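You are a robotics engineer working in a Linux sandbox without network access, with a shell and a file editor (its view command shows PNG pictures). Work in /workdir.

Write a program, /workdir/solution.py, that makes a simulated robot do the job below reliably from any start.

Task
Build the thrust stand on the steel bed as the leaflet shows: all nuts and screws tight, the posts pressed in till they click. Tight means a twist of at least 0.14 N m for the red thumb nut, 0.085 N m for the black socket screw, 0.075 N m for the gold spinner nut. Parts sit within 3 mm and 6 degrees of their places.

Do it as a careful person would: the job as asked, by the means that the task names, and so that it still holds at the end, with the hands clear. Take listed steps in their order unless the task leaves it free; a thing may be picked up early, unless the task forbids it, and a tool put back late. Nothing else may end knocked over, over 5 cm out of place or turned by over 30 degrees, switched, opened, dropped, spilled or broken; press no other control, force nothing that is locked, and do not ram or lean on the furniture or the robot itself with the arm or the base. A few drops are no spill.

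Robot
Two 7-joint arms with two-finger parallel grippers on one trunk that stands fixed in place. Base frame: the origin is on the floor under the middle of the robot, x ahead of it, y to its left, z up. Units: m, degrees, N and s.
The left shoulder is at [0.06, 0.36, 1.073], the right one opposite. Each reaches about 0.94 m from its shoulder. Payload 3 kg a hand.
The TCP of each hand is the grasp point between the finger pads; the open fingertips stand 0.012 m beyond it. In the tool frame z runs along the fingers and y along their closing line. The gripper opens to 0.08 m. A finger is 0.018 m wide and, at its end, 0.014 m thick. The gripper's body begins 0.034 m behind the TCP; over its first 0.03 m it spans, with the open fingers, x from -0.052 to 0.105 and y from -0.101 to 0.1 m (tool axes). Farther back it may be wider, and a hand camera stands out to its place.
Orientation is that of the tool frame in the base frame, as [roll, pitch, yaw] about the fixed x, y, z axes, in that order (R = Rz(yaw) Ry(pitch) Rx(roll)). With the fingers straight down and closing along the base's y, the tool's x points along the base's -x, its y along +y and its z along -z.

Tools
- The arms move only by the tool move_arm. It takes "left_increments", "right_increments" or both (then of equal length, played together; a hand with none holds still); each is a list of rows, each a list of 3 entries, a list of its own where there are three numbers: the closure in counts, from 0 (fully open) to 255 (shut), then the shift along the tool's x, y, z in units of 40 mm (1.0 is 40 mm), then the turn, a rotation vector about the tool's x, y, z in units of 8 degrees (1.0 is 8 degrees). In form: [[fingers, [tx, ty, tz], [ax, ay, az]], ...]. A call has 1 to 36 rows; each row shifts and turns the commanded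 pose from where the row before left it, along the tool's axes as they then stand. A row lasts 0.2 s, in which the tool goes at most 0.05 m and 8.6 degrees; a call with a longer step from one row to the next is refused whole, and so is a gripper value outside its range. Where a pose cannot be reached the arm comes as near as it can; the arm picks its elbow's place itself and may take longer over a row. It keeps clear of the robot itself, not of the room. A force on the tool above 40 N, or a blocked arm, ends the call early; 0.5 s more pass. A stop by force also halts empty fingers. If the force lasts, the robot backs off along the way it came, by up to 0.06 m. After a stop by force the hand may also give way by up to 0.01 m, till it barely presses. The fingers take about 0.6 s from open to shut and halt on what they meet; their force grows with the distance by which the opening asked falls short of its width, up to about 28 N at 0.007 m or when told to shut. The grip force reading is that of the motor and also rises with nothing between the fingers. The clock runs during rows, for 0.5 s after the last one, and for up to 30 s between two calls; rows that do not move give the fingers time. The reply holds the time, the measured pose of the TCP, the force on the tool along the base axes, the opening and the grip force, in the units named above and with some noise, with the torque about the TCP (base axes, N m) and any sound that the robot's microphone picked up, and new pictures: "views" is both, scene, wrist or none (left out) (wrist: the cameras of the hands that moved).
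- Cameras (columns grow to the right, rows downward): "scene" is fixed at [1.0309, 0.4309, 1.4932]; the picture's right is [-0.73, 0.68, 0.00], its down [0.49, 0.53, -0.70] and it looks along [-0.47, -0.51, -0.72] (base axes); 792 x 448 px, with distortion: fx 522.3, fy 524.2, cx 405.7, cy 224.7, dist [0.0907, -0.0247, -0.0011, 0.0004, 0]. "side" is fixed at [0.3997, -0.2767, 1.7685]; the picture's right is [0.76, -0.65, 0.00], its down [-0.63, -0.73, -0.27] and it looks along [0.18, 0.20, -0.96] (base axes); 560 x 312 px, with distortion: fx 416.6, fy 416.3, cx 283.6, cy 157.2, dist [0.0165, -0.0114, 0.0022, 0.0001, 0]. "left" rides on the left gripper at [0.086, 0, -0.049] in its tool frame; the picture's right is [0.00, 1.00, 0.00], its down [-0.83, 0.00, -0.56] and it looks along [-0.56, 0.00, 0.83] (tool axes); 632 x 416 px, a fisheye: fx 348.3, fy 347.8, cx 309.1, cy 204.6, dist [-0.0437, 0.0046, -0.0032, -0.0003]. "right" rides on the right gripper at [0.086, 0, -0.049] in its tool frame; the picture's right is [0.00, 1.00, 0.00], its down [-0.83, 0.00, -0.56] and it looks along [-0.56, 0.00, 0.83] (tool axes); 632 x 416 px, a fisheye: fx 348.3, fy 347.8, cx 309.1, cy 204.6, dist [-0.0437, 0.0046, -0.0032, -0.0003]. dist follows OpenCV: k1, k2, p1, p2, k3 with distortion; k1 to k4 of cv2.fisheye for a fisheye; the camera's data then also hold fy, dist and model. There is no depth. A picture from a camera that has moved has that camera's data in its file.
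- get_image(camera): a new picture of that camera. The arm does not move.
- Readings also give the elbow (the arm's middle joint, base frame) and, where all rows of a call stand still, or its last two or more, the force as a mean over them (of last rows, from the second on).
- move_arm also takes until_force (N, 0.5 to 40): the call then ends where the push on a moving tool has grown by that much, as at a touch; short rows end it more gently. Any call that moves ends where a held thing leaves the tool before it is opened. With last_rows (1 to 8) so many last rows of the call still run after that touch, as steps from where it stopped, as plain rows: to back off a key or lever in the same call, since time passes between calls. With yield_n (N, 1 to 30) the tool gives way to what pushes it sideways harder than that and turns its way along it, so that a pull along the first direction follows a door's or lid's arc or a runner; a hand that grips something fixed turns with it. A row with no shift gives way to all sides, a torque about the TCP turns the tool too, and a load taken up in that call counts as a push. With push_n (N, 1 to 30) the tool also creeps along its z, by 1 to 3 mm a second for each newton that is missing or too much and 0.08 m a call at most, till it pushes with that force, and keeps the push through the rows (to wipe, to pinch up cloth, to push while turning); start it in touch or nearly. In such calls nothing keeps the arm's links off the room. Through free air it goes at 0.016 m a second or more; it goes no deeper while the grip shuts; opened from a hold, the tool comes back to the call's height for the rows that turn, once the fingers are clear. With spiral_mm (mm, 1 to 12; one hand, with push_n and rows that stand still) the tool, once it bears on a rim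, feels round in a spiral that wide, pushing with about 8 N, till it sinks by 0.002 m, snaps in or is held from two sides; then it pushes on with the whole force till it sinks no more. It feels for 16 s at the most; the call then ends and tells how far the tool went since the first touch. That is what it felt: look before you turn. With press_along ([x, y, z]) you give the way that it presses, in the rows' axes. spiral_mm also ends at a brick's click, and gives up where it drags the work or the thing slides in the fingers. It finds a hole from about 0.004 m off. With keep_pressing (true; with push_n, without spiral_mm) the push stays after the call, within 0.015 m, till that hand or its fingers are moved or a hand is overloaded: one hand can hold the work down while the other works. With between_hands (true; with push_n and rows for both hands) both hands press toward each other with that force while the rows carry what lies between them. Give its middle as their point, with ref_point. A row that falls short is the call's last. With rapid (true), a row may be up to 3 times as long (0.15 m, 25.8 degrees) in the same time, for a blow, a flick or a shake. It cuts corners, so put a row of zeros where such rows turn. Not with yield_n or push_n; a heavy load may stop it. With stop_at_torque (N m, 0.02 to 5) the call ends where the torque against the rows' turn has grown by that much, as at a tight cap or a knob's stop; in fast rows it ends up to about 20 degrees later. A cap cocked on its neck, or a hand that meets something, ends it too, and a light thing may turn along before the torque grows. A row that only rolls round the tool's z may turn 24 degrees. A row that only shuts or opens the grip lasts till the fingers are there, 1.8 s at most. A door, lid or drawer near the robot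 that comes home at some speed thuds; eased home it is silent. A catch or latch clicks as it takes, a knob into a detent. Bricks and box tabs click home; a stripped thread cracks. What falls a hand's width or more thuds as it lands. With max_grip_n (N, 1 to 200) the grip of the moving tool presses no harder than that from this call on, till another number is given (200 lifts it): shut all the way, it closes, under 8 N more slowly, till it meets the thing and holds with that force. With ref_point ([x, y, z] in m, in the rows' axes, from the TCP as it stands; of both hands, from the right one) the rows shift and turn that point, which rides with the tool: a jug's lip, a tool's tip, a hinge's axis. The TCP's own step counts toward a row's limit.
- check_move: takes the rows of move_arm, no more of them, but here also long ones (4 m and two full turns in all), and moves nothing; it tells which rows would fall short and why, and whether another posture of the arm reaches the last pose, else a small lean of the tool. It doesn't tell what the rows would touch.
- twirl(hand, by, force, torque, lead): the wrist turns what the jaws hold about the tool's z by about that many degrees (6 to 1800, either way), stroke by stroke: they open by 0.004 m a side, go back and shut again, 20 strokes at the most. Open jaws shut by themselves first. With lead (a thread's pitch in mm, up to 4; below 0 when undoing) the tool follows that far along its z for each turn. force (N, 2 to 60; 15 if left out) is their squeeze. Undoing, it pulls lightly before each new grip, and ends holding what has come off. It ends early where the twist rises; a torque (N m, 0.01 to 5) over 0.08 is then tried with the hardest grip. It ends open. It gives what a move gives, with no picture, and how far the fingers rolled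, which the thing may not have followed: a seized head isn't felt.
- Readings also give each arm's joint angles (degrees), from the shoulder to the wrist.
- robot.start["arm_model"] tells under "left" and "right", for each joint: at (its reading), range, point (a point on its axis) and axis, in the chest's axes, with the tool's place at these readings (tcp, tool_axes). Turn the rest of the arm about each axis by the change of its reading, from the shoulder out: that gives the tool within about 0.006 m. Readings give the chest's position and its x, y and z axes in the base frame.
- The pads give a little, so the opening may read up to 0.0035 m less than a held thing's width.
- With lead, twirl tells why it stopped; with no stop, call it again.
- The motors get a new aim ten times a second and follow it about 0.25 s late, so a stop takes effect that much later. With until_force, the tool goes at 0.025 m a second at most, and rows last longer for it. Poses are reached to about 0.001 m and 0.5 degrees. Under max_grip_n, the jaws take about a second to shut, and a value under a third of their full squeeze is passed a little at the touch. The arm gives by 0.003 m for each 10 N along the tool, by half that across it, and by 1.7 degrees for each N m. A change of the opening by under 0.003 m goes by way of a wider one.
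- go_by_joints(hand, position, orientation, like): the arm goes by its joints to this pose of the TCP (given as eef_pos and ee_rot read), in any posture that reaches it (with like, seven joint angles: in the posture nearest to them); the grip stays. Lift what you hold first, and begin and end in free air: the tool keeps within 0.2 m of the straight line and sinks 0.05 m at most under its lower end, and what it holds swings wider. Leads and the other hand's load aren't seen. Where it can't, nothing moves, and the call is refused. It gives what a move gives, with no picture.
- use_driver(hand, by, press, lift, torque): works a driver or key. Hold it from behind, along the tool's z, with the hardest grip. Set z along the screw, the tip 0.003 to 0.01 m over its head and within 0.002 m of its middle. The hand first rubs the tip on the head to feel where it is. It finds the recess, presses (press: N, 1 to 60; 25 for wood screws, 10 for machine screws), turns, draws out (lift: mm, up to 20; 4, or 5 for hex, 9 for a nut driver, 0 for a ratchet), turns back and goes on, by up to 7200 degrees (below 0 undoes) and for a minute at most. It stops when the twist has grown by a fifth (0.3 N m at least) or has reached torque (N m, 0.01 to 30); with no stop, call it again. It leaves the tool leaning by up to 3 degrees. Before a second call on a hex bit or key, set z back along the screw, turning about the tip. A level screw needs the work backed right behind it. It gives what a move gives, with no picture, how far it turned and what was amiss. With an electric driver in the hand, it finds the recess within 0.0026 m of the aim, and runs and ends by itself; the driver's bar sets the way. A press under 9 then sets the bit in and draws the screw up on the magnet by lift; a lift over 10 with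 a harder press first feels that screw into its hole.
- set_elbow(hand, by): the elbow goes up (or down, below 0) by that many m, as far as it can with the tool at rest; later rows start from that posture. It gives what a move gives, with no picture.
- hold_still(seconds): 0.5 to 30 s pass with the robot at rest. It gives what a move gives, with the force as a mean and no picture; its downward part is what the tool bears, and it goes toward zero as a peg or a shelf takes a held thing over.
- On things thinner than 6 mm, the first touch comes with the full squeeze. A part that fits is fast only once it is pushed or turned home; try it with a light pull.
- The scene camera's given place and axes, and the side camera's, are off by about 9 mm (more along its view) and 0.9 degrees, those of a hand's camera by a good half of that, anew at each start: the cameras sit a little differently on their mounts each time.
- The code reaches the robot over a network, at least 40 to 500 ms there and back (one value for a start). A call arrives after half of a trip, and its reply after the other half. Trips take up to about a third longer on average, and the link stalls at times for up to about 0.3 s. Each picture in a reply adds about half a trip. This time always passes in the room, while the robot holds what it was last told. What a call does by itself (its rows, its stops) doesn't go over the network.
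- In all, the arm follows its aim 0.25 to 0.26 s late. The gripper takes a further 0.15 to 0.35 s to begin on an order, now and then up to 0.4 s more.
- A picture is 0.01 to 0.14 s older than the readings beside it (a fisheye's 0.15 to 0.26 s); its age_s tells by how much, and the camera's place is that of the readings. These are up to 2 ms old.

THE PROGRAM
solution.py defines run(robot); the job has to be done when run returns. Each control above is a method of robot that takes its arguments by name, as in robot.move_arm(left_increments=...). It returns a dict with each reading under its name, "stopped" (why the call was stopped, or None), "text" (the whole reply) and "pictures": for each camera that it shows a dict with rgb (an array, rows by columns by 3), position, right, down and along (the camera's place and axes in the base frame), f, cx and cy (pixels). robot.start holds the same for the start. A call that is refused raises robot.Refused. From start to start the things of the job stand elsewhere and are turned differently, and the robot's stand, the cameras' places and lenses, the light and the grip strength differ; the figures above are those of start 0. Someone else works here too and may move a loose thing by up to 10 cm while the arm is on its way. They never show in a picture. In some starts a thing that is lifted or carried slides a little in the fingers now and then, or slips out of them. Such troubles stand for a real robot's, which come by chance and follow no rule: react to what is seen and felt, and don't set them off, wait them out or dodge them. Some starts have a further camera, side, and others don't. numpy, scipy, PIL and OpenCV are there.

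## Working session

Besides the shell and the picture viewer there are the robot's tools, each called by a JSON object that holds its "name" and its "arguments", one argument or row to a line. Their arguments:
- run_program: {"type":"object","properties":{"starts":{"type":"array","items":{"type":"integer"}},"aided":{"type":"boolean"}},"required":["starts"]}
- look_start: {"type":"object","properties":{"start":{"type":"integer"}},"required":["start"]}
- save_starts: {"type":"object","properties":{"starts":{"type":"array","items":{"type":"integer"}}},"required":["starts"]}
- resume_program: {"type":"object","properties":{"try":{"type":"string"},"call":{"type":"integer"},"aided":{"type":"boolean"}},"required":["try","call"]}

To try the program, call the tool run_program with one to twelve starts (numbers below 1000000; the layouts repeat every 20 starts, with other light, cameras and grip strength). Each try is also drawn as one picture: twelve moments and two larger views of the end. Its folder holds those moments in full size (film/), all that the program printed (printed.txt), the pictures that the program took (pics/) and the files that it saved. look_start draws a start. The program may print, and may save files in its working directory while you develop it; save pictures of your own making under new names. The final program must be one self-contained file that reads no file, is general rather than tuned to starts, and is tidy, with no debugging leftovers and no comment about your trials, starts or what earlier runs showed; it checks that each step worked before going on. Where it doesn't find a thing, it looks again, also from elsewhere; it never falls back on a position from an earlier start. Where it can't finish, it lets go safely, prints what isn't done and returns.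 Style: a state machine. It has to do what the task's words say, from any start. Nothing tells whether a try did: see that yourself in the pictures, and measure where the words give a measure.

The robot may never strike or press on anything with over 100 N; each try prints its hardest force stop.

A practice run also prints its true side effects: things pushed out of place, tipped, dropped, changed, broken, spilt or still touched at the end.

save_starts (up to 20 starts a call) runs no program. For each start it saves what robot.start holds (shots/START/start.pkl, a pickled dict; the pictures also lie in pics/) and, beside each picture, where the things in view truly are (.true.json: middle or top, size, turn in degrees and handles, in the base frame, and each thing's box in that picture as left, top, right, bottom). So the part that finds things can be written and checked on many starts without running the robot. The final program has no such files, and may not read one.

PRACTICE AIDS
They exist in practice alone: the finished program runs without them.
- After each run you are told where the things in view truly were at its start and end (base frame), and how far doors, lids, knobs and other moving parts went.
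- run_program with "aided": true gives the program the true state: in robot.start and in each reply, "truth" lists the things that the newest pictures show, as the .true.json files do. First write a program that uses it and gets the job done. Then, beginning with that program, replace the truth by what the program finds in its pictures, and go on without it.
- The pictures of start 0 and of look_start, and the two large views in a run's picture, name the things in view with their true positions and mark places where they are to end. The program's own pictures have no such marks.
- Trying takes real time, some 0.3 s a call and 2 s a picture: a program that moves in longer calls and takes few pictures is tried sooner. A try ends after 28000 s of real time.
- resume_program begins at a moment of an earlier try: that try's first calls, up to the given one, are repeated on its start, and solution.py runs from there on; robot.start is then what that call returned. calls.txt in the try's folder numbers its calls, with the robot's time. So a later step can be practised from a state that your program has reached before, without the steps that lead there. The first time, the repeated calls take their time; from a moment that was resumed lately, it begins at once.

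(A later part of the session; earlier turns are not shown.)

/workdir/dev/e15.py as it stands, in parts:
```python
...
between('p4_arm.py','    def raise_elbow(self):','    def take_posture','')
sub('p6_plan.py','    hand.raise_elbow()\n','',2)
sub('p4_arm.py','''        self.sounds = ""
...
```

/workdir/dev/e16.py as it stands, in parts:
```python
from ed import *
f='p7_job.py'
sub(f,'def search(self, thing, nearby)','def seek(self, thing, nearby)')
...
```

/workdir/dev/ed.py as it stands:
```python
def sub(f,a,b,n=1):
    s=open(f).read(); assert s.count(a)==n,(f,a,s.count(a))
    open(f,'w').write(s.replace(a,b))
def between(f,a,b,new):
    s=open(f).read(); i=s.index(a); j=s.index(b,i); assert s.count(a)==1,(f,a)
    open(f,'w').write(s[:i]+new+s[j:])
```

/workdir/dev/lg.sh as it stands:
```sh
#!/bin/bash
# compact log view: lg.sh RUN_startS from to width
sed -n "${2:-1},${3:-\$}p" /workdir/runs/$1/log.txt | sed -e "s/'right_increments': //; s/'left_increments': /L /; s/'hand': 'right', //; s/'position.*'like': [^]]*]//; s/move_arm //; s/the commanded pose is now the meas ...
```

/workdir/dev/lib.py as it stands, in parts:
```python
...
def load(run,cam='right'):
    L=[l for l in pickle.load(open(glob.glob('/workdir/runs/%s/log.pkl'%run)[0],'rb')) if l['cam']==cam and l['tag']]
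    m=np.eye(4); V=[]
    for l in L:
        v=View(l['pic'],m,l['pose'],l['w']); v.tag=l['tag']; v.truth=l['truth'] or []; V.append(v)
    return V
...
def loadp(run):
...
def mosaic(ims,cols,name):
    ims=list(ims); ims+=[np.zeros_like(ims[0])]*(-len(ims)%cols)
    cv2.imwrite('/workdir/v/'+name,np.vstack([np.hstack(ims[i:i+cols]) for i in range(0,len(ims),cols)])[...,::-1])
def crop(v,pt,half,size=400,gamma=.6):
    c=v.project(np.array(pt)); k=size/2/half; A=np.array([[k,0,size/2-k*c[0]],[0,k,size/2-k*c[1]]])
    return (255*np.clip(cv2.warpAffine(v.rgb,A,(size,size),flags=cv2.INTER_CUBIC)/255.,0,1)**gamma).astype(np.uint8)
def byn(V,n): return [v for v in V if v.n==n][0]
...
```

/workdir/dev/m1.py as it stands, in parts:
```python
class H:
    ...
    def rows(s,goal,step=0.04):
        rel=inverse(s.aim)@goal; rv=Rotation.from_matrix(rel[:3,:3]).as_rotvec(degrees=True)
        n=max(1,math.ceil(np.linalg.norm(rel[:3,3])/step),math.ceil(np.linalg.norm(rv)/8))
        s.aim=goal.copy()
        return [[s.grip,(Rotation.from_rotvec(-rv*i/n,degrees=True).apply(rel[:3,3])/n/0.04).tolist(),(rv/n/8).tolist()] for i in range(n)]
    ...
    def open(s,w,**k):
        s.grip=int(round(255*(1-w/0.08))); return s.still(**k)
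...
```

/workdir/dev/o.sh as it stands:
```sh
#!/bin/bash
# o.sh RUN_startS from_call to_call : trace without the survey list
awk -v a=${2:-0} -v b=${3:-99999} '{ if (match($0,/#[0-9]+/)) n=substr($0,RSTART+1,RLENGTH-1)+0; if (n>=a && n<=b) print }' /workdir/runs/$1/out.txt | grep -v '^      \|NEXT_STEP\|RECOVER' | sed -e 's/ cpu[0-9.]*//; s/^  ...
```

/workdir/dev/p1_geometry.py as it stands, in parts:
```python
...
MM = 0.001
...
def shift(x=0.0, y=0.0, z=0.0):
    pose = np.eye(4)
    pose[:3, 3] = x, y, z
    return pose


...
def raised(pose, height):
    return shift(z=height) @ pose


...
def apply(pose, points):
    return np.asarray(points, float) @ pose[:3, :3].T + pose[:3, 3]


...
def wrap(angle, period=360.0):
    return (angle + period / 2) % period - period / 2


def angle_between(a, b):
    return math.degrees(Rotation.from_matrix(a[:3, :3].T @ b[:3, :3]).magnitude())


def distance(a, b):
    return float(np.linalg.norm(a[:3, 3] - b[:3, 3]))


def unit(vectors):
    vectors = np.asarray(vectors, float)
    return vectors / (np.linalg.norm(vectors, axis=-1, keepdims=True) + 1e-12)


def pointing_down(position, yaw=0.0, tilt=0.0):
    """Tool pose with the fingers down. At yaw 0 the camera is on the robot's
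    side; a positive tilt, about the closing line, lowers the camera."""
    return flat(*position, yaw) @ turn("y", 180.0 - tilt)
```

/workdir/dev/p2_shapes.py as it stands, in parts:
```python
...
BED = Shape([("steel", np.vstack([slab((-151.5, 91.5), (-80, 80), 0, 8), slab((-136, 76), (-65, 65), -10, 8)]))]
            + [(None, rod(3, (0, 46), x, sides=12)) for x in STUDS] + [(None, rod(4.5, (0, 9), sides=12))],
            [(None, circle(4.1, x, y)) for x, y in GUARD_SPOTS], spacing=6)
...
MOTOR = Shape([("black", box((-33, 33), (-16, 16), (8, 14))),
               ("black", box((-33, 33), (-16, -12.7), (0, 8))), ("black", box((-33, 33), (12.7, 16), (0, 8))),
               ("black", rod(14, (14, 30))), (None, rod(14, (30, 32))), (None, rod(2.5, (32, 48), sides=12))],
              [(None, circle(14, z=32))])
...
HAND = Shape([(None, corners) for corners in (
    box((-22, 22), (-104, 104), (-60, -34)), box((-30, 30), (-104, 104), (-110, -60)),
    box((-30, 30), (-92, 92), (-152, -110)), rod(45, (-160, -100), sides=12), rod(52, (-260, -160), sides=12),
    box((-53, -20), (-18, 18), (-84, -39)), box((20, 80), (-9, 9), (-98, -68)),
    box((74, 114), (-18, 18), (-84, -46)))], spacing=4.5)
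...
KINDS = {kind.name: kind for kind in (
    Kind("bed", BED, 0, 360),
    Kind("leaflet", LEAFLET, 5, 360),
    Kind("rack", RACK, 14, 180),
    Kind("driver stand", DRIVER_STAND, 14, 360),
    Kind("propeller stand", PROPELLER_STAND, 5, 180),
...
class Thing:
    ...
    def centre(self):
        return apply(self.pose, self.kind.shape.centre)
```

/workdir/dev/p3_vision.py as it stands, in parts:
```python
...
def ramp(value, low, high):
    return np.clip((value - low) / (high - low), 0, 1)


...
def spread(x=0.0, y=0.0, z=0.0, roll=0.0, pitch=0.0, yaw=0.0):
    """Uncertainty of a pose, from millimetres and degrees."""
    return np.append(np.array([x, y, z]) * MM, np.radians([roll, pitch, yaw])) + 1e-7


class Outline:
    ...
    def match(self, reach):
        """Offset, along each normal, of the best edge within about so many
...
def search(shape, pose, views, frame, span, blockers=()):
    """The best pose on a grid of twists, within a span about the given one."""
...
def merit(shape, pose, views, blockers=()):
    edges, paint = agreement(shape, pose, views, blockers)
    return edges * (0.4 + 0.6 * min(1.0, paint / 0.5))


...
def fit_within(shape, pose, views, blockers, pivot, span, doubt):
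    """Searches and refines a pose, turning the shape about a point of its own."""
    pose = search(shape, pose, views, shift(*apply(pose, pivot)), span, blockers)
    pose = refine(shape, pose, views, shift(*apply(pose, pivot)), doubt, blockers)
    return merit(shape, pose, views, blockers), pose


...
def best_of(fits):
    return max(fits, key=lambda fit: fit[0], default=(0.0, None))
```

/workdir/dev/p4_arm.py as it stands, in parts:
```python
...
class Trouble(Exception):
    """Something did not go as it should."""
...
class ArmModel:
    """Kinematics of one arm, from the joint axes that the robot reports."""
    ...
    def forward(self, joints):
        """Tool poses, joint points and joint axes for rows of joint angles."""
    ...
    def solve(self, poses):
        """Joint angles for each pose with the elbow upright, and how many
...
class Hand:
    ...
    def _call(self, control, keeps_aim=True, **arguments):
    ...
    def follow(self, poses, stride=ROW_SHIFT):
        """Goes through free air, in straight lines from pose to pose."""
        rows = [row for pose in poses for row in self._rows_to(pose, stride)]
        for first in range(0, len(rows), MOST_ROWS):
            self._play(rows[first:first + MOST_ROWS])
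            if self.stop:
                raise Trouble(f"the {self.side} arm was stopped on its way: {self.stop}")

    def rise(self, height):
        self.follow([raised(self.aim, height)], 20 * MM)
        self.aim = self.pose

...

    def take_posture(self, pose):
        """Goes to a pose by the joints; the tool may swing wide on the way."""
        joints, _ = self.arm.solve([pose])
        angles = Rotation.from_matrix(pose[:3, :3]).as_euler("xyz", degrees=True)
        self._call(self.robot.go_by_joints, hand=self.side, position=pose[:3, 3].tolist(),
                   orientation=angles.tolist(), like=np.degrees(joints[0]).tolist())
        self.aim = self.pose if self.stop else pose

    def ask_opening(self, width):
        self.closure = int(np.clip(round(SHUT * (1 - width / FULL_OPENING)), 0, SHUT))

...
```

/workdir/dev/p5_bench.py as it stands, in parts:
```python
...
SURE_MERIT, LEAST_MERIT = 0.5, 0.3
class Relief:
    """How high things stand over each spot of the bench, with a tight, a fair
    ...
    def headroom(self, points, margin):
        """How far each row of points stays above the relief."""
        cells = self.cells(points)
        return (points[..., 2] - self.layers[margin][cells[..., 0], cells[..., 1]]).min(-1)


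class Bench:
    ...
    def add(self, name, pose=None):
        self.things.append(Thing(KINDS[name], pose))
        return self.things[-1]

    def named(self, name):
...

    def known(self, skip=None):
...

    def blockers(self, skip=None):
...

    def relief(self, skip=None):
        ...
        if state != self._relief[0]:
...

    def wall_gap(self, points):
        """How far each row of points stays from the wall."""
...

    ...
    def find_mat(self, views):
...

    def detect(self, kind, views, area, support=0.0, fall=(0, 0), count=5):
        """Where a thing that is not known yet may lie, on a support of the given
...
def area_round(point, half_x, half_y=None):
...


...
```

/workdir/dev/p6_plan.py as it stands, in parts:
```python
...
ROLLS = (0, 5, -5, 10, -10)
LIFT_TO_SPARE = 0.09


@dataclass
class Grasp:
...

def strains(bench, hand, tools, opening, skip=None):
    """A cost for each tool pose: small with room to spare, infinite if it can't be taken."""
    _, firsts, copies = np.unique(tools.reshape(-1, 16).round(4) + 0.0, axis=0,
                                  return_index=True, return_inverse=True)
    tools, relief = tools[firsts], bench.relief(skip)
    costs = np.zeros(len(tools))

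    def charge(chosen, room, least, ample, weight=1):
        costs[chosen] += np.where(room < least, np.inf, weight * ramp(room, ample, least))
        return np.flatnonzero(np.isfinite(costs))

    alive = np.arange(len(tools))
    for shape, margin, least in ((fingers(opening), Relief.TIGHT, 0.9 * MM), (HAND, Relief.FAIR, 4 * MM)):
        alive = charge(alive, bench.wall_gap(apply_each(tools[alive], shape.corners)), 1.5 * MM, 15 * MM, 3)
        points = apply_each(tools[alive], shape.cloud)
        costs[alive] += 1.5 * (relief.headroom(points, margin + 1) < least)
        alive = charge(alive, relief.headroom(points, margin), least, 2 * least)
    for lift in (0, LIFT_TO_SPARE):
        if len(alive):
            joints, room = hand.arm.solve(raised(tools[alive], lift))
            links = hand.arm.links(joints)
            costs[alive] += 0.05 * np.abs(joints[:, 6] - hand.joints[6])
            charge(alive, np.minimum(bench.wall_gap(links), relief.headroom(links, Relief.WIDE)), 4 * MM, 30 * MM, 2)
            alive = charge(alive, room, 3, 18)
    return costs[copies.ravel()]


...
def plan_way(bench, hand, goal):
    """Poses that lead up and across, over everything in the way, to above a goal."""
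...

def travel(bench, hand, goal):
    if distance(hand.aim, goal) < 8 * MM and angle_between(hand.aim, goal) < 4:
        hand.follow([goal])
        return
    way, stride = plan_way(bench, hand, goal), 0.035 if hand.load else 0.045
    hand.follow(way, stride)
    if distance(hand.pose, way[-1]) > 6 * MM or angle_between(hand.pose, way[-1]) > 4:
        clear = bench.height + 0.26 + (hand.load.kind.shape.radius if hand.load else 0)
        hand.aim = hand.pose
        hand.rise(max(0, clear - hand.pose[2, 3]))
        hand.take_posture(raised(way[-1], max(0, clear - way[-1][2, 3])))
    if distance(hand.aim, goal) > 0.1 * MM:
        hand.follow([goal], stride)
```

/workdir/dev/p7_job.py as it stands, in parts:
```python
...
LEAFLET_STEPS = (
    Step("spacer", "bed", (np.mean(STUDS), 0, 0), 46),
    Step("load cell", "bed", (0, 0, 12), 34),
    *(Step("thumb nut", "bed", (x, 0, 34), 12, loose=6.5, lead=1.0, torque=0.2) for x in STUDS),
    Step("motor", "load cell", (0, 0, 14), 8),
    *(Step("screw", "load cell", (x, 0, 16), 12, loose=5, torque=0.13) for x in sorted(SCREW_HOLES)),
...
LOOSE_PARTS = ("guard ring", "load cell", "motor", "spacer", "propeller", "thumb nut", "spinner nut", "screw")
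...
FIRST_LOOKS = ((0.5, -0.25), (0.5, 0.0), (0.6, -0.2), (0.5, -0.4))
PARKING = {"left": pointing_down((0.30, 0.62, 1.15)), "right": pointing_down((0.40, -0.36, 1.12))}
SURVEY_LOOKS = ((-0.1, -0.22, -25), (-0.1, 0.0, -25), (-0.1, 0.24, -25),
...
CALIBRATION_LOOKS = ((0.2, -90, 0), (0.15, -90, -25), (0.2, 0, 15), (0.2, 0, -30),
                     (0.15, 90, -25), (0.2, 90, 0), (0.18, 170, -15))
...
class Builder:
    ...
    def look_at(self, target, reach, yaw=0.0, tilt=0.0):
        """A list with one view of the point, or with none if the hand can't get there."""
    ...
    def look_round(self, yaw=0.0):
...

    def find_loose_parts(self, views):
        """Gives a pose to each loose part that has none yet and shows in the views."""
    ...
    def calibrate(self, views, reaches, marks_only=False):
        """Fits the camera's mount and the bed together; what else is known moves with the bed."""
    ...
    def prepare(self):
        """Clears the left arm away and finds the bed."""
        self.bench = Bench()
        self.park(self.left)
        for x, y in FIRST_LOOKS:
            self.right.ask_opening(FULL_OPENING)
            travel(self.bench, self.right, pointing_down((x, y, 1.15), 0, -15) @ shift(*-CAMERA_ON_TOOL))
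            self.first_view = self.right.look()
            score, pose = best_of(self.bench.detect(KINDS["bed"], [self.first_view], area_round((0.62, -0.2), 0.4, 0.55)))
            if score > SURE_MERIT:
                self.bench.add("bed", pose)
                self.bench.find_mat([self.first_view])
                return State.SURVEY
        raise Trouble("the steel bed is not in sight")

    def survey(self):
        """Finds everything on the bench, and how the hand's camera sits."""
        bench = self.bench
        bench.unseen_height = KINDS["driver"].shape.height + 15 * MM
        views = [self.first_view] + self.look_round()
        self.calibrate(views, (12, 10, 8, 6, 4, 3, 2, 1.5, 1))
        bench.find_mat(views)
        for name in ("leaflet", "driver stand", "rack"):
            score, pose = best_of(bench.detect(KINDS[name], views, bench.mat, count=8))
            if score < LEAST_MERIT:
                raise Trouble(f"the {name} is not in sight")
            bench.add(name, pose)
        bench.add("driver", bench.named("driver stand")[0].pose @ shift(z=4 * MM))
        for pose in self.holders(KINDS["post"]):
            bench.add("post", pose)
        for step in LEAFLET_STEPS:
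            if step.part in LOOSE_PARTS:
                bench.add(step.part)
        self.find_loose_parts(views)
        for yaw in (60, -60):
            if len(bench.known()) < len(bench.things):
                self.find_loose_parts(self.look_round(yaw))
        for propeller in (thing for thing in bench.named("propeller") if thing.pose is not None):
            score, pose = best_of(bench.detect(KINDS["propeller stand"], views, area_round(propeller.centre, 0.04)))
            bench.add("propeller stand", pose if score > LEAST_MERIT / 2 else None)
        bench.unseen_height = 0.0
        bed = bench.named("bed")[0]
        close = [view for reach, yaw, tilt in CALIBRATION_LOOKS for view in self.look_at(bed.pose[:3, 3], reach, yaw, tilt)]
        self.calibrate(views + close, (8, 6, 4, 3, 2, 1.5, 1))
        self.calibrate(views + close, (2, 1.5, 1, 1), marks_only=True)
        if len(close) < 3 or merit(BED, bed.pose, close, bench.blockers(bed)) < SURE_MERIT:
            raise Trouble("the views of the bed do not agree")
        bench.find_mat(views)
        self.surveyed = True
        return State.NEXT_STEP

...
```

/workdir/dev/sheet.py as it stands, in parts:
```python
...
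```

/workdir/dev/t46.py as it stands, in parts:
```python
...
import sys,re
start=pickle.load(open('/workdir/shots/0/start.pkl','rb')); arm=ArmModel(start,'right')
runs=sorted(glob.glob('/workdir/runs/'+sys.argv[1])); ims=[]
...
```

View /workdir/v/a.png

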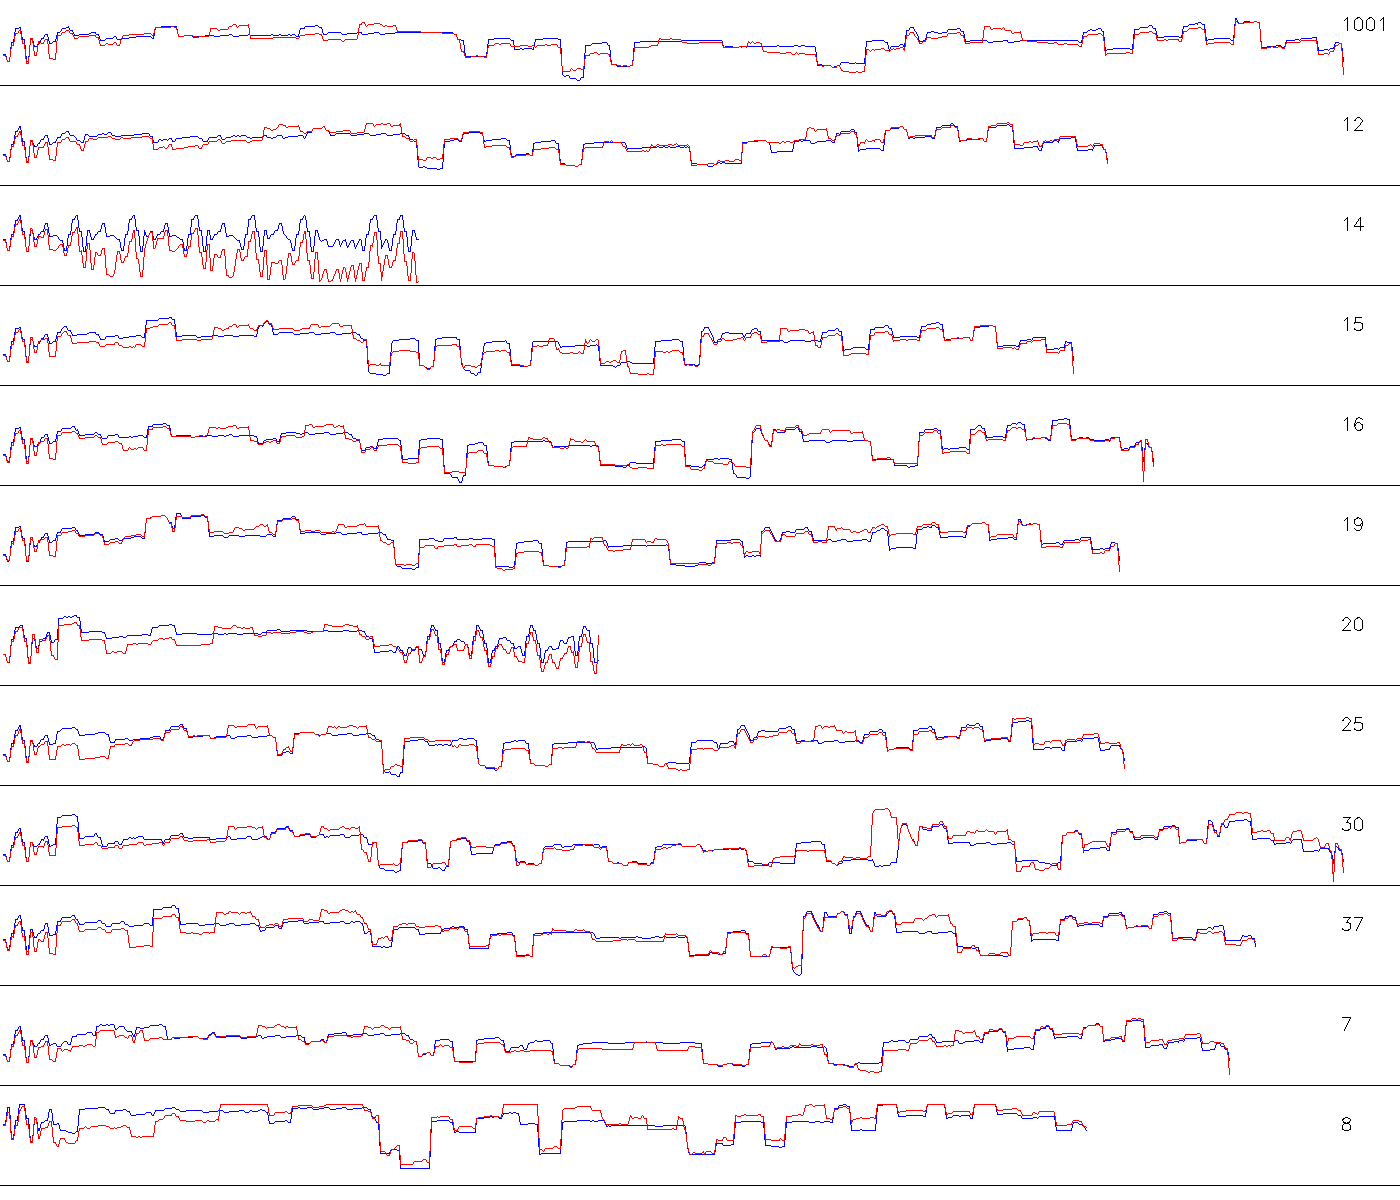

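```bash
cd /workdir/dev && Q=1 ./lg.sh 015_start16 599 607 330; Q=1 ./lg.sh 015_start30 700 707 330; cat > t47.py <<'EOF'
# is the arm's IK the least-norm one?
from lib import *
import sys,re
start=pickle.load(open('/workdir/shots/0/start.pkl','rb')); arm=ArmModel(start,'right')
print(np.degrees(arm.limits).round())
S=[]
for r in sorted(glob.glob('/workdir/runs/015_*')):
    prev=None
    for l in open(r+'/log.txt'):
        m=re.match(r'#(\d+) .*? q\[(.*?)\] t(\S+) p\[(.*?)\] r\[(.*?)\]',l)
        if m and 'left_incr' not in l and "'left'" not in l:
            q=np.radians(eval(m[2])); rows=re.search(r'(\d+) rows',l)
            if prev is not None and 'move_arm' in l and 'leant' not in l and np.abs(q-prev[0]).max()>0.2 and int(rows[1])<36 and prev[2]<36: S.append((prev[0],q,float(m[3])-prev[1]))
            prev=(q,float(m[3]),int(rows[1]) if rows else 0)
A=np.array([s[0] for s in S]); B=np.array([s[1] for s in S]); DT=np.array([s[2] for s in S]); print(len(S))
TA,TB=arm.forward(A)[0],arm.forward(B)[0]
EA,EB=arm.solve(TA)[0],arm.solve(TB)[0]
def predict(w,pull=0,rest=None,n=20):
    q=A.copy()
    for k in range(1,n+1):
        T=arm.forward(EA+(EB-EA)*k/n)[0]
        for it in range(2):
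            tool,points,axes=arm.forward(q)
            tw=Rotation.from_matrix(T[:,:3,:3]@tool[:,:3,:3].transpose(0,2,1)).as_rotvec()
            miss=np.hstack([T[:,:3,3]-tool[:,:3,3],tw])
            J=np.concatenate([np.cross(axes,tool[:,None,:3,3]-points),axes],-1)  # n,7,6
            JW=J*w[None,:,None]
            pinv=JW@np.linalg.inv(J.transpose(0,2,1)@JW+1e-6*np.eye(6))
            q=q+(pinv@miss[...,None])[...,0]
            if pull and it==0:
                g=(rest-q)*pull/n; q=q+g-(pinv@(J.transpose(0,2,1)@g[...,None]))[...,0]
    return q
def elbow(q): return arm.forward(q)[1][:,3]
def rep(name,q):
    e=np.linalg.norm(elbow(q)-elbow(B),axis=1)*1e3; print(name,np.percentile(e,[50,80,95,99,100]).round())
rep('q3=0',EB)
rep('least norm',predict(np.ones(7)))
for w in ([1,1,1,1,2,2,2],[1,1,1,1,4,4,4],[1,1,1,1,.5,.5,.5]): rep(w,predict(np.array(w,float)))
mid=arm.limits.mean(1)
for pull in (0.1,0.3,0.6,1): 
    rep('mid %s'%pull,predict(np.ones(7),pull,mid)); rep('start %s'%pull,predict(np.ones(7),pull,arm.at))
EOF
python3 t47.py
```

```text
#599 {1 rows g0,views: wrist} q[15,21,3,108,-4,61,-10] t1939.6 p[0.6256,-0.1814,0.9427] r[-179.8,-9.9,-149.9] F[0.8,0.2,-0.4] M[-0.04,0.02,-0.01] w0.0796 gf0.1  
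#600 {17 rows g0} q[28,18,-6,115,2,47,80] t1944.1 p[0.6183,-0.1428,0.9384] r[-179.7,0.1,120.0] F[0.2,0.1,0.7] M[0.02,0.01,-0.03] w0.0796 gf0.1  
#601 {1 rows g0,views: wrist} q[28,18,-6,115,2,47,80] t1945.1 p[0.6183,-0.1429,0.9385] r[-179.7,0.1,120.1] F[0.1,0.2,-0.3] M[-0.03,0.01,0.0] w0.0796 gf0.1  
#602 {15 rows g0} q[19,-41,-16,148,-11,72,11] t1949.7 p[0.4035,-0.3569,1.1177] r[180.0,0.4,179.2] F[-0.8,0.3,-0.4] M[0.0,-0.03,-0.01] w0.0796 gf0.0 STOP stopped in row 15: the arm was blocked;  the right forearm leant on something,up to 28 N | stops so far: 1 | stopped in row 15: the arm was blocked; the commanded pose is now th
#603 {15 rows g0} q[28,21,-12,108,8,61,13] t1953.6 p[0.6218,-0.1747,0.9411] r[-179.8,-10.1,179.4] F[-0.4,0.4,0.5] M[0.02,-0.03,-0.02] w0.0796 gf0.1  the right forearm leant on something,up to 17 N | stops so far: 1
#604 {1 rows g0,views: wrist} q[28,21,-12,108,8,61,13] t1954.7 p[0.6217,-0.175,0.9412] r[-179.8,-10.0,179.4] F[0.3,0.3,0.4] M[0.01,-0.03,0.02] w0.0796 gf0.1  stops so far: 1
#605 {16 rows g0} q[15,17,-1,117,1,46,-75] t1959.0 p[0.6341,-0.212,0.9383] r[179.8,0.1,-90.6] F[-0.3,0.2,0.0] M[-0.01,0.02,0.0] w0.0796 gf0.0  stops so far: 1
#606 {1 rows g0,views: wrist} q[15,17,-1,117,1,46,-75] t1960.1 p[0.634,-0.212,0.9381] r[179.8,0.1,-90.7] F[-0.2,-0.6,0.2] M[-0.03,-0.02,0.0] w0.0796 gf0.1  stops so far: 1
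#607 {15 rows g0} q[5,-40,-4,148,-3,72,3] t1964.5 p[0.3996,-0.3596,1.1199] r[-179.9,0.0,-179.8] F[0.1,0.8,0.3] M[0.01,0.0,0.02] w0.0796 gf0.1  stops so far: 1
#700 {16 rows g0} q[41,1,-22,140,1,40,-42] t2058.0 p[0.5187,-0.2067,0.9385] r[179.8,0.2,-119.8] F[-0.8,0.6,-0.5] M[-0.02,0.0,-0.02] w0.0800 gf0.1  
#701 {1 rows g0,views: wrist} q[41,1,-22,140,1,40,-42] t2058.8 p[0.5188,-0.2066,0.9385] r[179.8,0.2,-119.9] F[-0.4,-0.4,-0.5] M[-0.01,0.01,-0.01] w0.0800 gf0.1  
#702 {12 rows g0} q[30,-29,-23,147,-12,60,-2] t2061.8 p[0.4522,-0.3208,1.0638] r[179.9,0.5,-161.7] F[-1.0,-0.3,-0.3] M[0.08,0.01,0.03] w0.0800 gf0.1 STOP stopped in row 10: the arm was blocked;  the right forearm leant on something,up to 32 N | stops so far: 1 | stopped in row 10: the arm was blocked; the commanded pose is now t
#703 {10 rows g0} q[39,7,-18,128,3,55,0] t2064.4 p[0.5247,-0.1784,0.9426] r[180.0,-10.2,-161.7] F[0.2,0.1,-0.2] M[-0.01,0.0,0.01] w0.0800 gf0.1  the right forearm leant on something,up to 12 N | stops so far: 1
#704 {1 rows g0,views: wrist} q[39,7,-18,128,3,55,0] t2065.2 p[0.5248,-0.1783,0.9427] r[180.0,-10.1,-161.7] F[0.0,0.2,0.9] M[0.02,0.01,0.03] w0.0800 gf0.1  stops so far: 1
#705 {17 rows g0} q[30,5,-13,134,2,41,-92] t2069.3 p[0.5481,-0.2098,0.9383] r[-179.9,0.1,-71.8] F[0.4,0.4,0.6] M[0.01,0.01,0.0] w0.0800 gf0.1  stops so far: 1
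#706 {1 rows g0,views: wrist} q[30,5,-13,134,2,41,-92] t2070.1 p[0.5481,-0.2098,0.9383] r[-179.9,0.1,-71.9] F[-0.3,0.4,0.0] M[0.03,0.02,0.02] w0.0800 gf0.1  stops so far: 1
#707 {17 rows g0} q[11,-40,-9,148,-6,72,6] t2074.6 p[0.3993,-0.3598,1.1205] r[-180.0,-0.1,179.9] F[-0.6,0.1,0.9] M[0.01,0.0,-0.03] w0.0800 gf0.0  stops so far: 1
[[-164.  164.]
 [ -99.   99.]
 [-164.  164.]
 [   6.  174.]
 [-164.  164.]
 [ -33.  179.]
 [-209.  119.]]
836
q3=0 [ 24.  53.  96. 136. 403.]
least norm [  1.   2.  13. 218. 332.]
[1, 1, 1, 1, 2, 2, 2] [  4.  10.  26. 157. 328.]
[1, 1, 1, 1, 4, 4, 4] [  6.  16.  40.  96. 325.]
[1, 1, 1, 1, 0.5, 0.5, 0.5] [  6.  14.  32. 256. 337.]
mid 0.1 [  2.   6.  23. 214. 334.]
start 0.1 [  1.   5.  24. 209. 335.]
mid 0.3 [  5.  12.  41. 209. 336.]
start 0.3 [  4.  11.  42. 193. 340.]
mid 0.6 [  9.  19.  65. 201. 340.]
start 0.6 [  7.  19.  62. 175. 346.]
mid 1 [ 12.  26.  85. 195. 343.]
start 1 [ 10.  26.  79. 160. 352.]
```

```bash
cd /workdir/dev && cat ed.py && python3 - <<'EOF'
from ed import *
between('p4_arm.py','    def solve(self, poses):','\n\nclass Hand:','''    def _approach(self, joints, poses, free):
        """Turns the free joints by as little as brings the tool to the poses; also tells if it gets there."""
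        joints = joints.copy()
        for _ in range(20):
            tool, points, axes = self.forward(joints)
            twist = Rotation.from_matrix(poses[:, :3, :3] @ tool[:, :3, :3].transpose(0, 2, 1)).as_rotvec()
            miss = np.hstack([poses[:, :3, 3] - tool[:, :3, 3], 0.2 * twist])
            if np.abs(miss).max() < 1e-4:
                break
            slope = np.concatenate([np.cross(axes, tool[:, None, :3, 3] - points), 0.2 * axes], -1)[:, free]
            normal = slope.transpose(0, 2, 1) @ slope + 1e-5 * np.eye(6)
            step = (slope @ np.linalg.solve(normal, miss[..., None]))[..., 0]
            joints[:, free] += step / np.maximum(1, np.abs(step).max(1, keepdims=True) / 0.4)
        return joints, np.abs(miss).max(1) < 5e-4

    def room(self, joints):
        """How many degrees the joints stay inside their limits; a nearly
        straight elbow or wrist is as bad as a limit."""
        room = np.degrees(np.minimum(joints - self.limits[:, 0], self.limits[:, 1] - joints))
        room[..., 3] = np.minimum(room[..., 3], np.degrees(joints[..., 3]) - 28)
        room[..., 5] = np.minimum(room[..., 5], np.degrees(joints[..., 5]) - 5)
        return room.min(-1)

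    def solve(self, poses, swivel=0.0):
        """Joint angles for each pose, with the elbow upright or swivelled by
        so many degrees, and their room (below 0: out of reach)."""
        poses = np.asarray(poses)
        ahead = poses[:, :3, 3] - 0.3 * poses[:, :3, 2] - self.points[0]
        bearing = np.arctan2(ahead[:, 1], ahead[:, 0])
        yaw = np.arctan2(-poses[:, 0, 1], poses[:, 1, 1])
        joints = np.tile(np.radians([0.0, 25.0, 0.0, 125.0, 0.0, 40.0, 0.0]), (len(poses), 1))
        joints[:, 2], joints[:, 6] = np.radians(swivel), self.sense * (bearing - yaw)
        joints[:, 0] = self.sense * bearing - joints[:, 2]
        joints, reached = self._approach(joints, poses, [0, 1, 3, 4, 5, 6])
        middle = self.limits.mean(1)
        joints = middle + wrap(joints - middle, 2 * math.pi)
        return joints, np.where(reached, self.room(joints), -1.0)

    def trace(self, joints, way):
        """The joint angles (poses, rows, 7) that the arm picks for itself along a way, from rows of angles."""
        passed = []
        for pose in way:
            joints, _ = self._approach(joints, pose[None], slice(None))
            passed.append(joints)
        return np.array(passed)

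    def links(self, joints):
        """Points (rows, balls, points, 3) on balls that enclose the arm's links."""
        _, points, axes = self.forward(joints)
        elbow, wrist = points[:, 3], points[:, 4]
        balls = [(points[:, 2], 0.065), ((points[:, 0] + points[:, 2]) / 2, 0.065),
                 (elbow + 0.055 * axes[:, 3], 0.056), (elbow - 0.055 * axes[:, 3], 0.056),
                 (0.7 * elbow + 0.3 * wrist, 0.075), (0.35 * elbow + 0.65 * wrist, 0.06),
                 (wrist, 0.049), (wrist + 0.07 * axes[:, 5], 0.056)]
        outward = unit([way for way in itertools.product((-1, 0, 1), (-1, 0, 1), (-1, 0)) if any(way)])
        return np.stack([centre[:, None] + radius * outward for centre, radius in balls], 1)
''')
EOF
sed -n 45,62p p4_arm.py; sed -n 98,112p p4_arm.py
```

```text
def sub(f,a,b,n=1):
    s=open(f).read(); assert s.count(a)==n,(f,a,s.count(a))
    open(f,'w').write(s.replace(a,b))
def between(f,a,b,new):
    s=open(f).read(); i=s.index(a); j=s.index(b,i); assert s.count(a)==1,(f,a)
    open(f,'w').write(s[:i]+new+s[j:])
            pose = pose @ step
        return pose @ self.tool, np.stack(points, 1), np.stack(axes, 1)

    def _approach(self, joints, poses, free):
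        """Turns the free joints by as little as brings the tool to the poses; also tells if it gets there."""
        joints = joints.copy()
        for _ in range(20):
            tool, points, axes = self.forward(joints)
            twist = Rotation.from_matrix(poses[:, :3, :3] @ tool[:, :3, :3].transpose(0, 2, 1)).as_rotvec()
            miss = np.hstack([poses[:, :3, 3] - tool[:, :3, 3], 0.2 * twist])
            if np.abs(miss).max() < 1e-4:
                break
            slope = np.concatenate([np.cross(axes, tool[:, None, :3, 3] - points), 0.2 * axes], -1)[:, free]
            normal = slope.transpose(0, 2, 1) @ slope + 1e-5 * np.eye(6)
            step = (slope @ np.linalg.solve(normal, miss[..., None]))[..., 0]
            joints[:, free] += step / np.maximum(1, np.abs(step).max(1, keepdims=True) / 0.4)
        return joints, np.abs(miss).max(1) < 5e-4

        balls = [(points[:, 2], 0.065), ((points[:, 0] + points[:, 2]) / 2, 0.065),
                 (elbow + 0.055 * axes[:, 3], 0.056), (elbow - 0.055 * axes[:, 3], 0.056),
                 (0.7 * elbow + 0.3 * wrist, 0.075), (0.35 * elbow + 0.65 * wrist, 0.06),
                 (wrist, 0.049), (wrist + 0.07 * axes[:, 5], 0.056)]
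        outward = unit([way for way in itertools.product((-1, 0, 1), (-1, 0, 1), (-1, 0)) if any(way)])
        return np.stack([centre[:, None] + radius * outward for centre, radius in balls], 1)


class Hand:
    """One arm with its gripper and camera.

    pose is the measured pose of the tool and aim the commanded one. While the
    hand holds a thing, its load, hold is that thing's pose in the tool frame.
    clicks counts the catches heard to snap in, less those heard to pop out."""
```

```bash
cd /workdir/dev && python3 - <<'EOF'
from ed import *
between('p4_arm.py','    def take_posture(self, pose):','    def ask_opening','''    def take_posture(self, pose, joints):
        """Goes to a pose by the joints; the tool may swing wide on the way."""
        angles = Rotation.from_matrix(pose[:3, :3]).as_euler("xyz", degrees=True)
        self._call(self.robot.go_by_joints, hand=self.side, position=pose[:3, 3].tolist(),
                   orientation=angles.tolist(), like=np.degrees(joints).tolist())
        self.aim = self.pose if self.stop else pose

''')
sub('p6_plan.py','''            links = hand.arm.links(joints)
            costs[alive] += 0.05 * np.abs(joints[:, 6] - hand.joints[6])
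            charge(alive, np.minimum(bench.wall_gap(links), relief.headroom(links, Relief.WIDE)), 4 * MM, 30 * MM, 2)
''','''            costs[alive] += 0.05 * np.abs(joints[:, 6] - hand.joints[6])
            charge(alive, link_gaps(bench, hand, joints, skip).min(1), 4 * MM, 30 * MM, 2)
''')
sub('p6_plan.py','''def strains(bench''','''def link_gaps(bench, hand, joints, skip=None):
    """How far each of the arm's links stays from the wall and the things, for rows of joint angles."""
    links = hand.arm.links(joints)
    return np.minimum(bench.wall_gap(links), bench.relief(skip).headroom(links, Relief.WIDE))


def strains(bench''')
sub('p6_plan.py','LIFT_TO_SPARE = 0.09\n','LIFT_TO_SPARE = 0.09\nSWIVELS = np.arange(-45, 46, 15)\n')
s=open('p6_plan.py').read(); i=s.index('def travel(')
open('p6_plan.py','w').write(s[:i]+'''def plan_posture(bench, hand, way):
    """Joint angles to take at the start of a way so that the elbow stays clear
    and ends upright, or None if the present ones will do."""
    others, room = hand.arm.solve([way[0]] * len(SWIVELS), SWIVELS)
    passed = hand.arm.trace(np.vstack([hand.joints, others[room > 3]]), way)
    gaps = np.min([link_gaps(bench, hand, joints) for joints in passed], 0)
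    costs = (3 * ramp(gaps, 45 * MM, 5 * MM).sum(1) + 2 * ramp(hand.arm.room(passed).min(0), 3, -15)
             + np.abs(np.degrees(passed[-1, :, 2])) / 30)
    costs[1:] += 1
    return passed[0, costs.argmin()] if costs.argmin() else None


def travel(bench, hand, goal):
    if distance(hand.aim, goal) < 8 * MM and angle_between(hand.aim, goal) < 4:
        hand.follow([goal])
        return
    way, stride = plan_way(bench, hand, goal), 0.035 if hand.load else 0.045
    off_wall = max(0, 40 * MM - bench.wall_gap(apply(way[0], HAND.corners)))
    free_air = shift(0, off_wall, 40 * MM) @ way[0]
    posture = plan_posture(bench, hand, [free_air, *way, goal])
    if posture is not None:
        hand.follow([way[0], free_air], stride)
        hand.take_posture(free_air, posture)
        way = plan_way(bench, hand, goal)
    hand.follow(way, stride)
    if distance(hand.pose, way[-1]) > 6 * MM or angle_between(hand.pose, way[-1]) > 4:
        clear = bench.height + 0.26 + (hand.load.kind.shape.radius if hand.load else 0)
        above = raised(way[-1], max(0, clear - way[-1][2, 3]))
        hand.aim = hand.pose
        hand.rise(max(0, clear - hand.pose[2, 3]))
        hand.take_posture(above, hand.arm.solve([above])[0][0])
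    if distance(hand.aim, goal) > 0.1 * MM:
        hand.follow([goal], stride)
''')
sub('p7_job.py','pointing_down((0.40, -0.36, 1.12))','pointing_down((0.48, -0.34, 1.12))')
between('p7_job.py','            score, pose = best_of(self.bench.detect(KINDS["bed"]','                self.bench.add("bed", pose)','''            views = [self.first_view]
            score, pose = best_of(self.bench.detect(KINDS["bed"], views, area_round((0.62, -0.2), 0.4, 0.55)))
            if pose is not None:
                score, _ = fit_within(BED, pose, views, (), BED.centre, spread(4, 4, 16), spread(5, 5, 8, 1, 1, 1))
            if score > SURE_MERIT:
''')
sub('p7_job.py','self.bench.find_mat([self.first_view])','self.bench.find_mat(views)')
between('p7_job.py','''        for step in LEAFLET_STEPS:
            if step.part in LOOSE_PARTS:''','        self.surveyed = True','''        bench.unseen_height = MOTOR.height
        bed = bench.named("bed")[0]
        close = [view for look in CALIBRATION_LOOKS for view in self.look_at(bed.pose[:3, 3], *look)]
        self.calibrate(views + close, (24, 20, 16, 12, 10, 8, 6, 4, 3, 2, 1.5, 1))
        self.calibrate(views + close, (2, 1.5, 1, 1), marks_only=True)
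        if len(close) < 3 or merit(BED, bed.pose, close, bench.blockers(bed)) < SURE_MERIT:
            raise Trouble("the views of the bed do not agree")
        bench.find_mat(views)
        for step in LEAFLET_STEPS:
            if step.part in LOOSE_PARTS:
                bench.add(step.part)
        self.find_loose_parts(views)
        for yaw in (60, -60):
            if len(bench.known()) < len(bench.things):
                self.find_loose_parts(self.look_round(yaw))
        for propeller in (thing for thing in bench.named("propeller") if thing.pose is not None):
            score, pose = best_of(bench.detect(KINDS["propeller stand"], views, area_round(propeller.centre, 0.04)))
            bench.add("propeller stand", pose if score > LEAST_MERIT / 2 else None)
        bench.unseen_height = 0.0
''')
EOF
cat world.py t9.py; ./o.sh 015_start20 195 330 | cut -c1-220 | head -70
```

```text
from lib import *
import json
NM={'guard ring':'guard ring','load cell':'cell','motor':'motor','spacer':'block','propeller':'propeller','thumb nut':'thumb','spinner nut':'spinner','screw':'screw'}
def truth_of(s):
    T=[]
    for f in glob.glob('/workdir/shots/%d/pics/*.true.json'%s):
        for t in json.load(open(f))['things']:
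            if not any(t['name']==u['name'] and np.allclose(t['centre'],u['centre'],atol=2e-3) for u in T): T.append(t)
    return T
class FakeRobot:
    class Refused(Exception): pass
    def __init__(s,n): s.start=pickle.load(open('/workdir/shots/%d/start.pkl'%n,'rb'))
def world(s):
    T=truth_of(s); b=Builder(FakeRobot(s)); W=b.bench; W.unseen_height=0
    d=[t for t in T if 'driver' in t['name']]; pr=[t for t in T if 'propeller' in t['name']]
    bed=(true_poses(T,'bed') or [flat(d[0]['centre'][0]+.08,d[0]['centre'][1]+.252,.75,-90) if d else flat(pr[0]['centre'][0]-.04,pr[0]['centre'][1]+.202,.75,-90)])[0]; bed[2,3]=0.75; W.add('bed',bed); c=apply(bed,(-0.03,0,0)); W.height=0.74
    W.mat=((c[0]-.236,c[0]+.316),(c[1]-.360,c[1]+.357))
    L=[t for t in T if t['name']=='leaflet']
    if L: W.add('leaflet',flat(*L[0]['centre'][:2],0.74,L[0]['yaw']+90)@shift(-0.097))
    else: W.add('leaflet',flat(c[0]+0.26,c[1]-0.04,0.74,0))
    W.add('driver stand',flat(c[0]-.080,c[1]-.282,.74,-90)); W.add('rack',flat(c[0]-.098,c[1]+.235,.74,90))
    W.add('driver',W.named('driver stand')[0].pose@shift(z=4*MM))
    for p in b.holders(KINDS['post']): W.add('post',p)
    W.add('propeller stand',flat(c[0]+.04,c[1]-.232,.74,90))
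    for n in LOOSE_PARTS:
        P=true_poses(T,NM[n]); k=sum(st.part==n for st in LEAFLET_STEPS)
        for p in P:
            p[2,3]=0.753 if n=='propeller' else 0.74
            W.add(n,p)
        if len(P)!=k: print('   (start %d: %d of %d %s in the truth)'%(s,len(P),k,n))
    b.right.aim=PARKING['right']; b.surveyed=True
    return b
def gs(G,thing):
    if G is None: return 'NONE'
    t=thing.pose@inverse(G.hold)
    return 'r%d '%round(angle_between(G.hold,G.approach))*(angle_between(G.hold,G.approach)>1)+'t%d w%d+%d c(%g,%g)'%(round(lean_of(t@turn('y',180))),G.width*1e3,round((G.opening-G.width)*1e3),G.contact[0]*1e3,G.contact[2]*1e3)
from world import *
import sys
for s in map(int,sys.argv[1:]) if len(sys.argv)>1 else range(20):
    b=world(s); out=[]; t0=time.time()
    while True:
        w=[st for st in b.agenda if st not in b.done]
        if not w: break
        b.step=st=w[0]
        spare=[t for t in b.bench.named(st.part) if t not in b.seated.values()]
        if not spare: b.done.add(st); continue
        b.thing=th=spare[0]
        G=plan_grasp(b.bench,b.right,th,*b.goals(),end_on=st.perches)
        o=gs(G,th)
        if G is None:
            if b.driver_is_in_the_way(): b.plan_driver_detour(); out.append('DETOUR'); continue
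            for h in (b.right,b.left):
                G2=plan_grasp(b.bench,h,th,*b.staging_goals(h)); o+=' stage-%s:%s'%(h.side,gs(G2,th))
                if G2: break
        out.append('%s %s'%(st.part[:5],o))
        th.pose=b.place(st); b.done.add(st)
        if st.part!='driver': b.seated[st]=th
    print(s,' | '.join(out),'%.0fs'%(time.time()-t0),flush=True)
#196 settle 0.93 (737.2,-175.2,749.2 y-89.7 l0.0) bed err(0.1,-0.2,-0.8) yaw0.3 tl0
#196 settle 0.93 (737.2,-175.2,749.2 y-89.7 l0.0) bed err(0.1,-0.2,-0.8) yaw0.3 tl0
#196 settle 0.85 (737.3,-174.8,761.2 y-89.8 l0.0) cell err(0.1,-0.3,-0.6) yaw0.2 tl0
#196 t652 GRIP motor sb0.0
grasp right tool(581.4,-286.5,755.2 y-44.3 l0.0) [0. 0. 4.] open48
#198 settle 0.70 (581.2,-286.1,739.2 y135.8 l0.0) motor err(0.2,-0.1,-0.8) yaw-0.2 tl0
grasp right tool(581.2,-286.1,755.2 y-44.2 l0.0) [0. 0. 4.] open48
#208 in hand 0.62 moved(0.0,0.0,0.0) turned 0.2 motor err(-0.3,0.3,-1.4) yaw-0.3 tl0
#208 t672 CARRY motor sb0.0
!! #209 Dropped the motor has slipped out of the fingers
#210 t676 LOCATE motor sb1.0
#214 candidates 0.32(642.4,-243.9,756.5 y-34.5 l96.0) 0.16(706.9,-283.0,766.5 y-178.8 l96.0) 0.15(617.3,-286.5,756.5 y145.8 l96.0)
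#218 candidates 0.22(643.2,-246.0,756.5 y-33.4 l96.0) 0.16(614.2,-278.9,756.5 y143.5 l96.0)
#218 examine 0.22 (643.2,-246.0,756.5 y-33.4 l96.0) motor err(-3.0,-9.0,-14.0) yaw-0.4 tl20
#222 candidates 0.12(709.8,-283.7,766.5 y-179.7 l96.0) 0.10(701.4,-269.4,766.5 y-179.6 l96.0) 0.10(700.5,-258.5,749.2 y0.3 l0.0)
#222 examine 0.12 (709.8,-283.7,766.5 y-179.7 l96.0) motor err(76.7,-2.8,-4.0) yaw33.3 tl20
#234 candidates 0.11(906.9,-521.3,739.2 y-0.0 l0.0) 0.11(708.8,-144.9,800.5 y92.0 l96.0) 0.11(888.8,-521.3,739.2 y-0.0 l0.0)
!! #234 Trouble the motor can't be found
#234 t735 LOCATE motor sb4.0
#238 candidates 0.21(704.2,-167.7,800.5 y90.9 l96.0) 0.20(639.9,-216.8,739.2 y90.6 l0.0) 0.17(639.8,-204.4,739.2 y90.5 l0.0)
#242 candidates 0.17(716.1,-166.2,800.5 y90.2 l96.0) 0.15(728.7,-167.8,783.2 y90.3 l0.0) 0.13(737.5,-174.6,772.4 y-90.8 l5.6)
#242 examine 0.17 (716.1,-166.2,800.5 y90.2 l96.0) motor err(106.9,90.9,30.0) yaw-56.8 tl20
#246 candidates 0.18(648.5,-229.2,756.5 y-86.6 l96.0) 0.16(639.3,-230.7,739.2 y89.2 l0.0) 0.15(639.8,-227.5,739.2 y91.1 l0.0)
#246 examine 0.18 (648.5,-229.2,756.5 y-86.6 l96.0) motor err(-8.3,26.4,-14.0) yaw-53.6 tl20
#258 candidates 0.13(710.0,-144.4,800.5 y89.6 l96.0) 0.13(773.4,-396.5,752.2 y91.2 l0.0) 0.12(665.1,-535.0,756.5 y-176.6 l96.0)
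!! #258 Trouble the motor can't be found
#258 t808 LOCATE motor sb7.0
#262 candidates 0.20(705.1,-139.7,800.5 y89.3 l96.0) 0.18(640.1,-206.0,739.2 y90.5 l0.0) 0.18(637.9,-226.3,739.2 y85.5 l0.0)
#266 candidates 0.15(728.3,-135.9,783.2 y89.3 l0.0) 0.14(716.4,-139.5,800.5 y90.3 l96.0) 0.14(701.7,-132.7,800.5 y90.3 l96.0)
#266 examine 0.15 (728.3,-135.9,783.2 y89.3 l0.0) motor err(95.3,121.1,39.2) yaw-57.7 tl20
#270 candidates 0.16(646.8,-211.2,756.5 y-89.6 l96.0) 0.14(639.6,-210.9,739.2 y91.0 l0.0) 0.12(639.5,-195.9,739.2 y91.0 l0.0)
#270 examine 0.16 (646.8,-211.2,756.5 y-89.6 l96.0) motor err(-10.0,45.6,-14.0) yaw-56.6 tl20
#274 candidates 0.18(639.3,-239.6,739.2 y88.8 l0.0) 0.16(639.7,-215.3,739.2 y90.1 l0.0) 0.14(622.7,-220.8,756.5 y51.3 l96.0)
#274 examine 0.18 (639.3,-239.6,739.2 y88.8 l0.0) motor err(6.3,17.4,-4.8) yaw-58.2 tl20
#286 candidates 0.12(773.4,-396.5,752.2 y91.3 l0.0) 0.12(908.6,-521.1,739.2 y0.0 l0.0) 0.12(664.4,-535.4,756.5 y-175.5 l96.0)
!! #286 Trouble the motor can't be found
#286 t888 LOCATE motor sb10.0
#290 candidates 0.21(624.5,-237.4,739.2 y60.2 l0.0) 0.18(639.9,-206.2,739.2 y90.9 l0.0) 0.17(707.6,-117.9,800.5 y93.4 l96.0)
#294 candidates 0.20(619.0,-223.0,756.5 y55.4 l96.0) 0.18(629.2,-233.0,739.2 y55.6 l0.0) 0.16(606.9,-233.5,756.5 y56.8 l96.0)
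#294 examine 0.20 (619.0,-223.0,756.5 y55.4 l96.0) motor err(5.6,20.5,-14.0) yaw88.4 tl20
#298 candidates 0.13(639.6,-211.4,739.2 y91.3 l0.0) 0.12(648.1,-209.5,756.5 y-86.1 l96.0) 0.07(607.4,-218.8,756.5 y98.5 l96.0)
#298 examine 0.13 (639.6,-211.4,739.2 y91.3 l0.0) motor err(6.6,45.6,-4.8) yaw-55.7 tl20
#302 candidates 0.14(701.9,-124.4,800.5 y90.3 l96.0) 0.12(704.0,-112.6,800.5 y85.4 l96.0)
#302 examine 0.14 (701.9,-124.4,800.5 y90.3 l96.0) motor err(92.8,132.8,30.0) yaw-56.7 tl20
#314 candidates 0.14(987.6,-540.7,756.5 y178.7 l96.0) 0.12(773.6,-396.8,752.2 y91.0 l0.0) 0.11(709.2,-146.5,800.5 y91.0 l96.0)
!! #314 Trouble the motor can't be found
#314 t969 GIVE_UP motor sb13.0
END t986
```

```bash
cd /workdir/dev && python3 - <<'EOF'
from lib import *
V=loadp('015_start20')
c=(0.633,-0.257,0.768)
ims=[crop(byn(V,n),c,70 if n>214 else 50,400,.55) for n in (208,212,214,216,218,244,246,292)if any(v.n==n for v in V)]
print([v.n for v in V if v.n>205][:14]); print([t for t in byn(V,218).truth if 'motor' in t['name']])
mosaic(ims,4,'a.png')
EOF
./lg.sh 015_start20 206 210 300
```

```text
[208, 212, 214, 216, 218, 220, 222, 224, 226, 228, 230, 232, 234, 236]
[{'name': 'mounted motor', 'centre': [0.633, -0.257, 0.768], 'size': [0.066, 0.032, 0.048], 'yaw': -33.0, 'tilt': 20, 'foot_top_z': [0.74, 0.796]}]
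#206 {1 rows g255} t668.0 p[0.5813,-0.2859,0.7546] r[-179.8,-0.2,135.9] F[0.0,0.8,-0.2] w0.0320 gf21.5  
#207 {10 rows g255,until_force: 14} t670.7 p[0.5816,-0.2866,0.8002] r[-179.8,-0.2,136.0] F[0.1,-0.1,-1.8] w0.0320 gf20.8  
#208 {1 rows g255,views: wrist} t671.6 p[0.5816,-0.2867,0.8] r[-179.8,-0.2,135.9] F[-0.6,0.8,0.1] w0.0320 gf20.9  
#209 {22 rows g255} t675.0 p[0.6606,-0.2409,0.8149] r[-179.9,-0.2,-165.2] F[-0.6,-0.2,0.8] w0.0001 gf16.8 STOP 12: the held thing left the tool; the commanded pose is now the measured one
#210 {3 rows g255} t676.3 p[0.6597,-0.2403,0.8642] r[-179.9,-0.2,-165.3] F[-0.3,0.6,-0.1] w0.0001 gf16.3  
```

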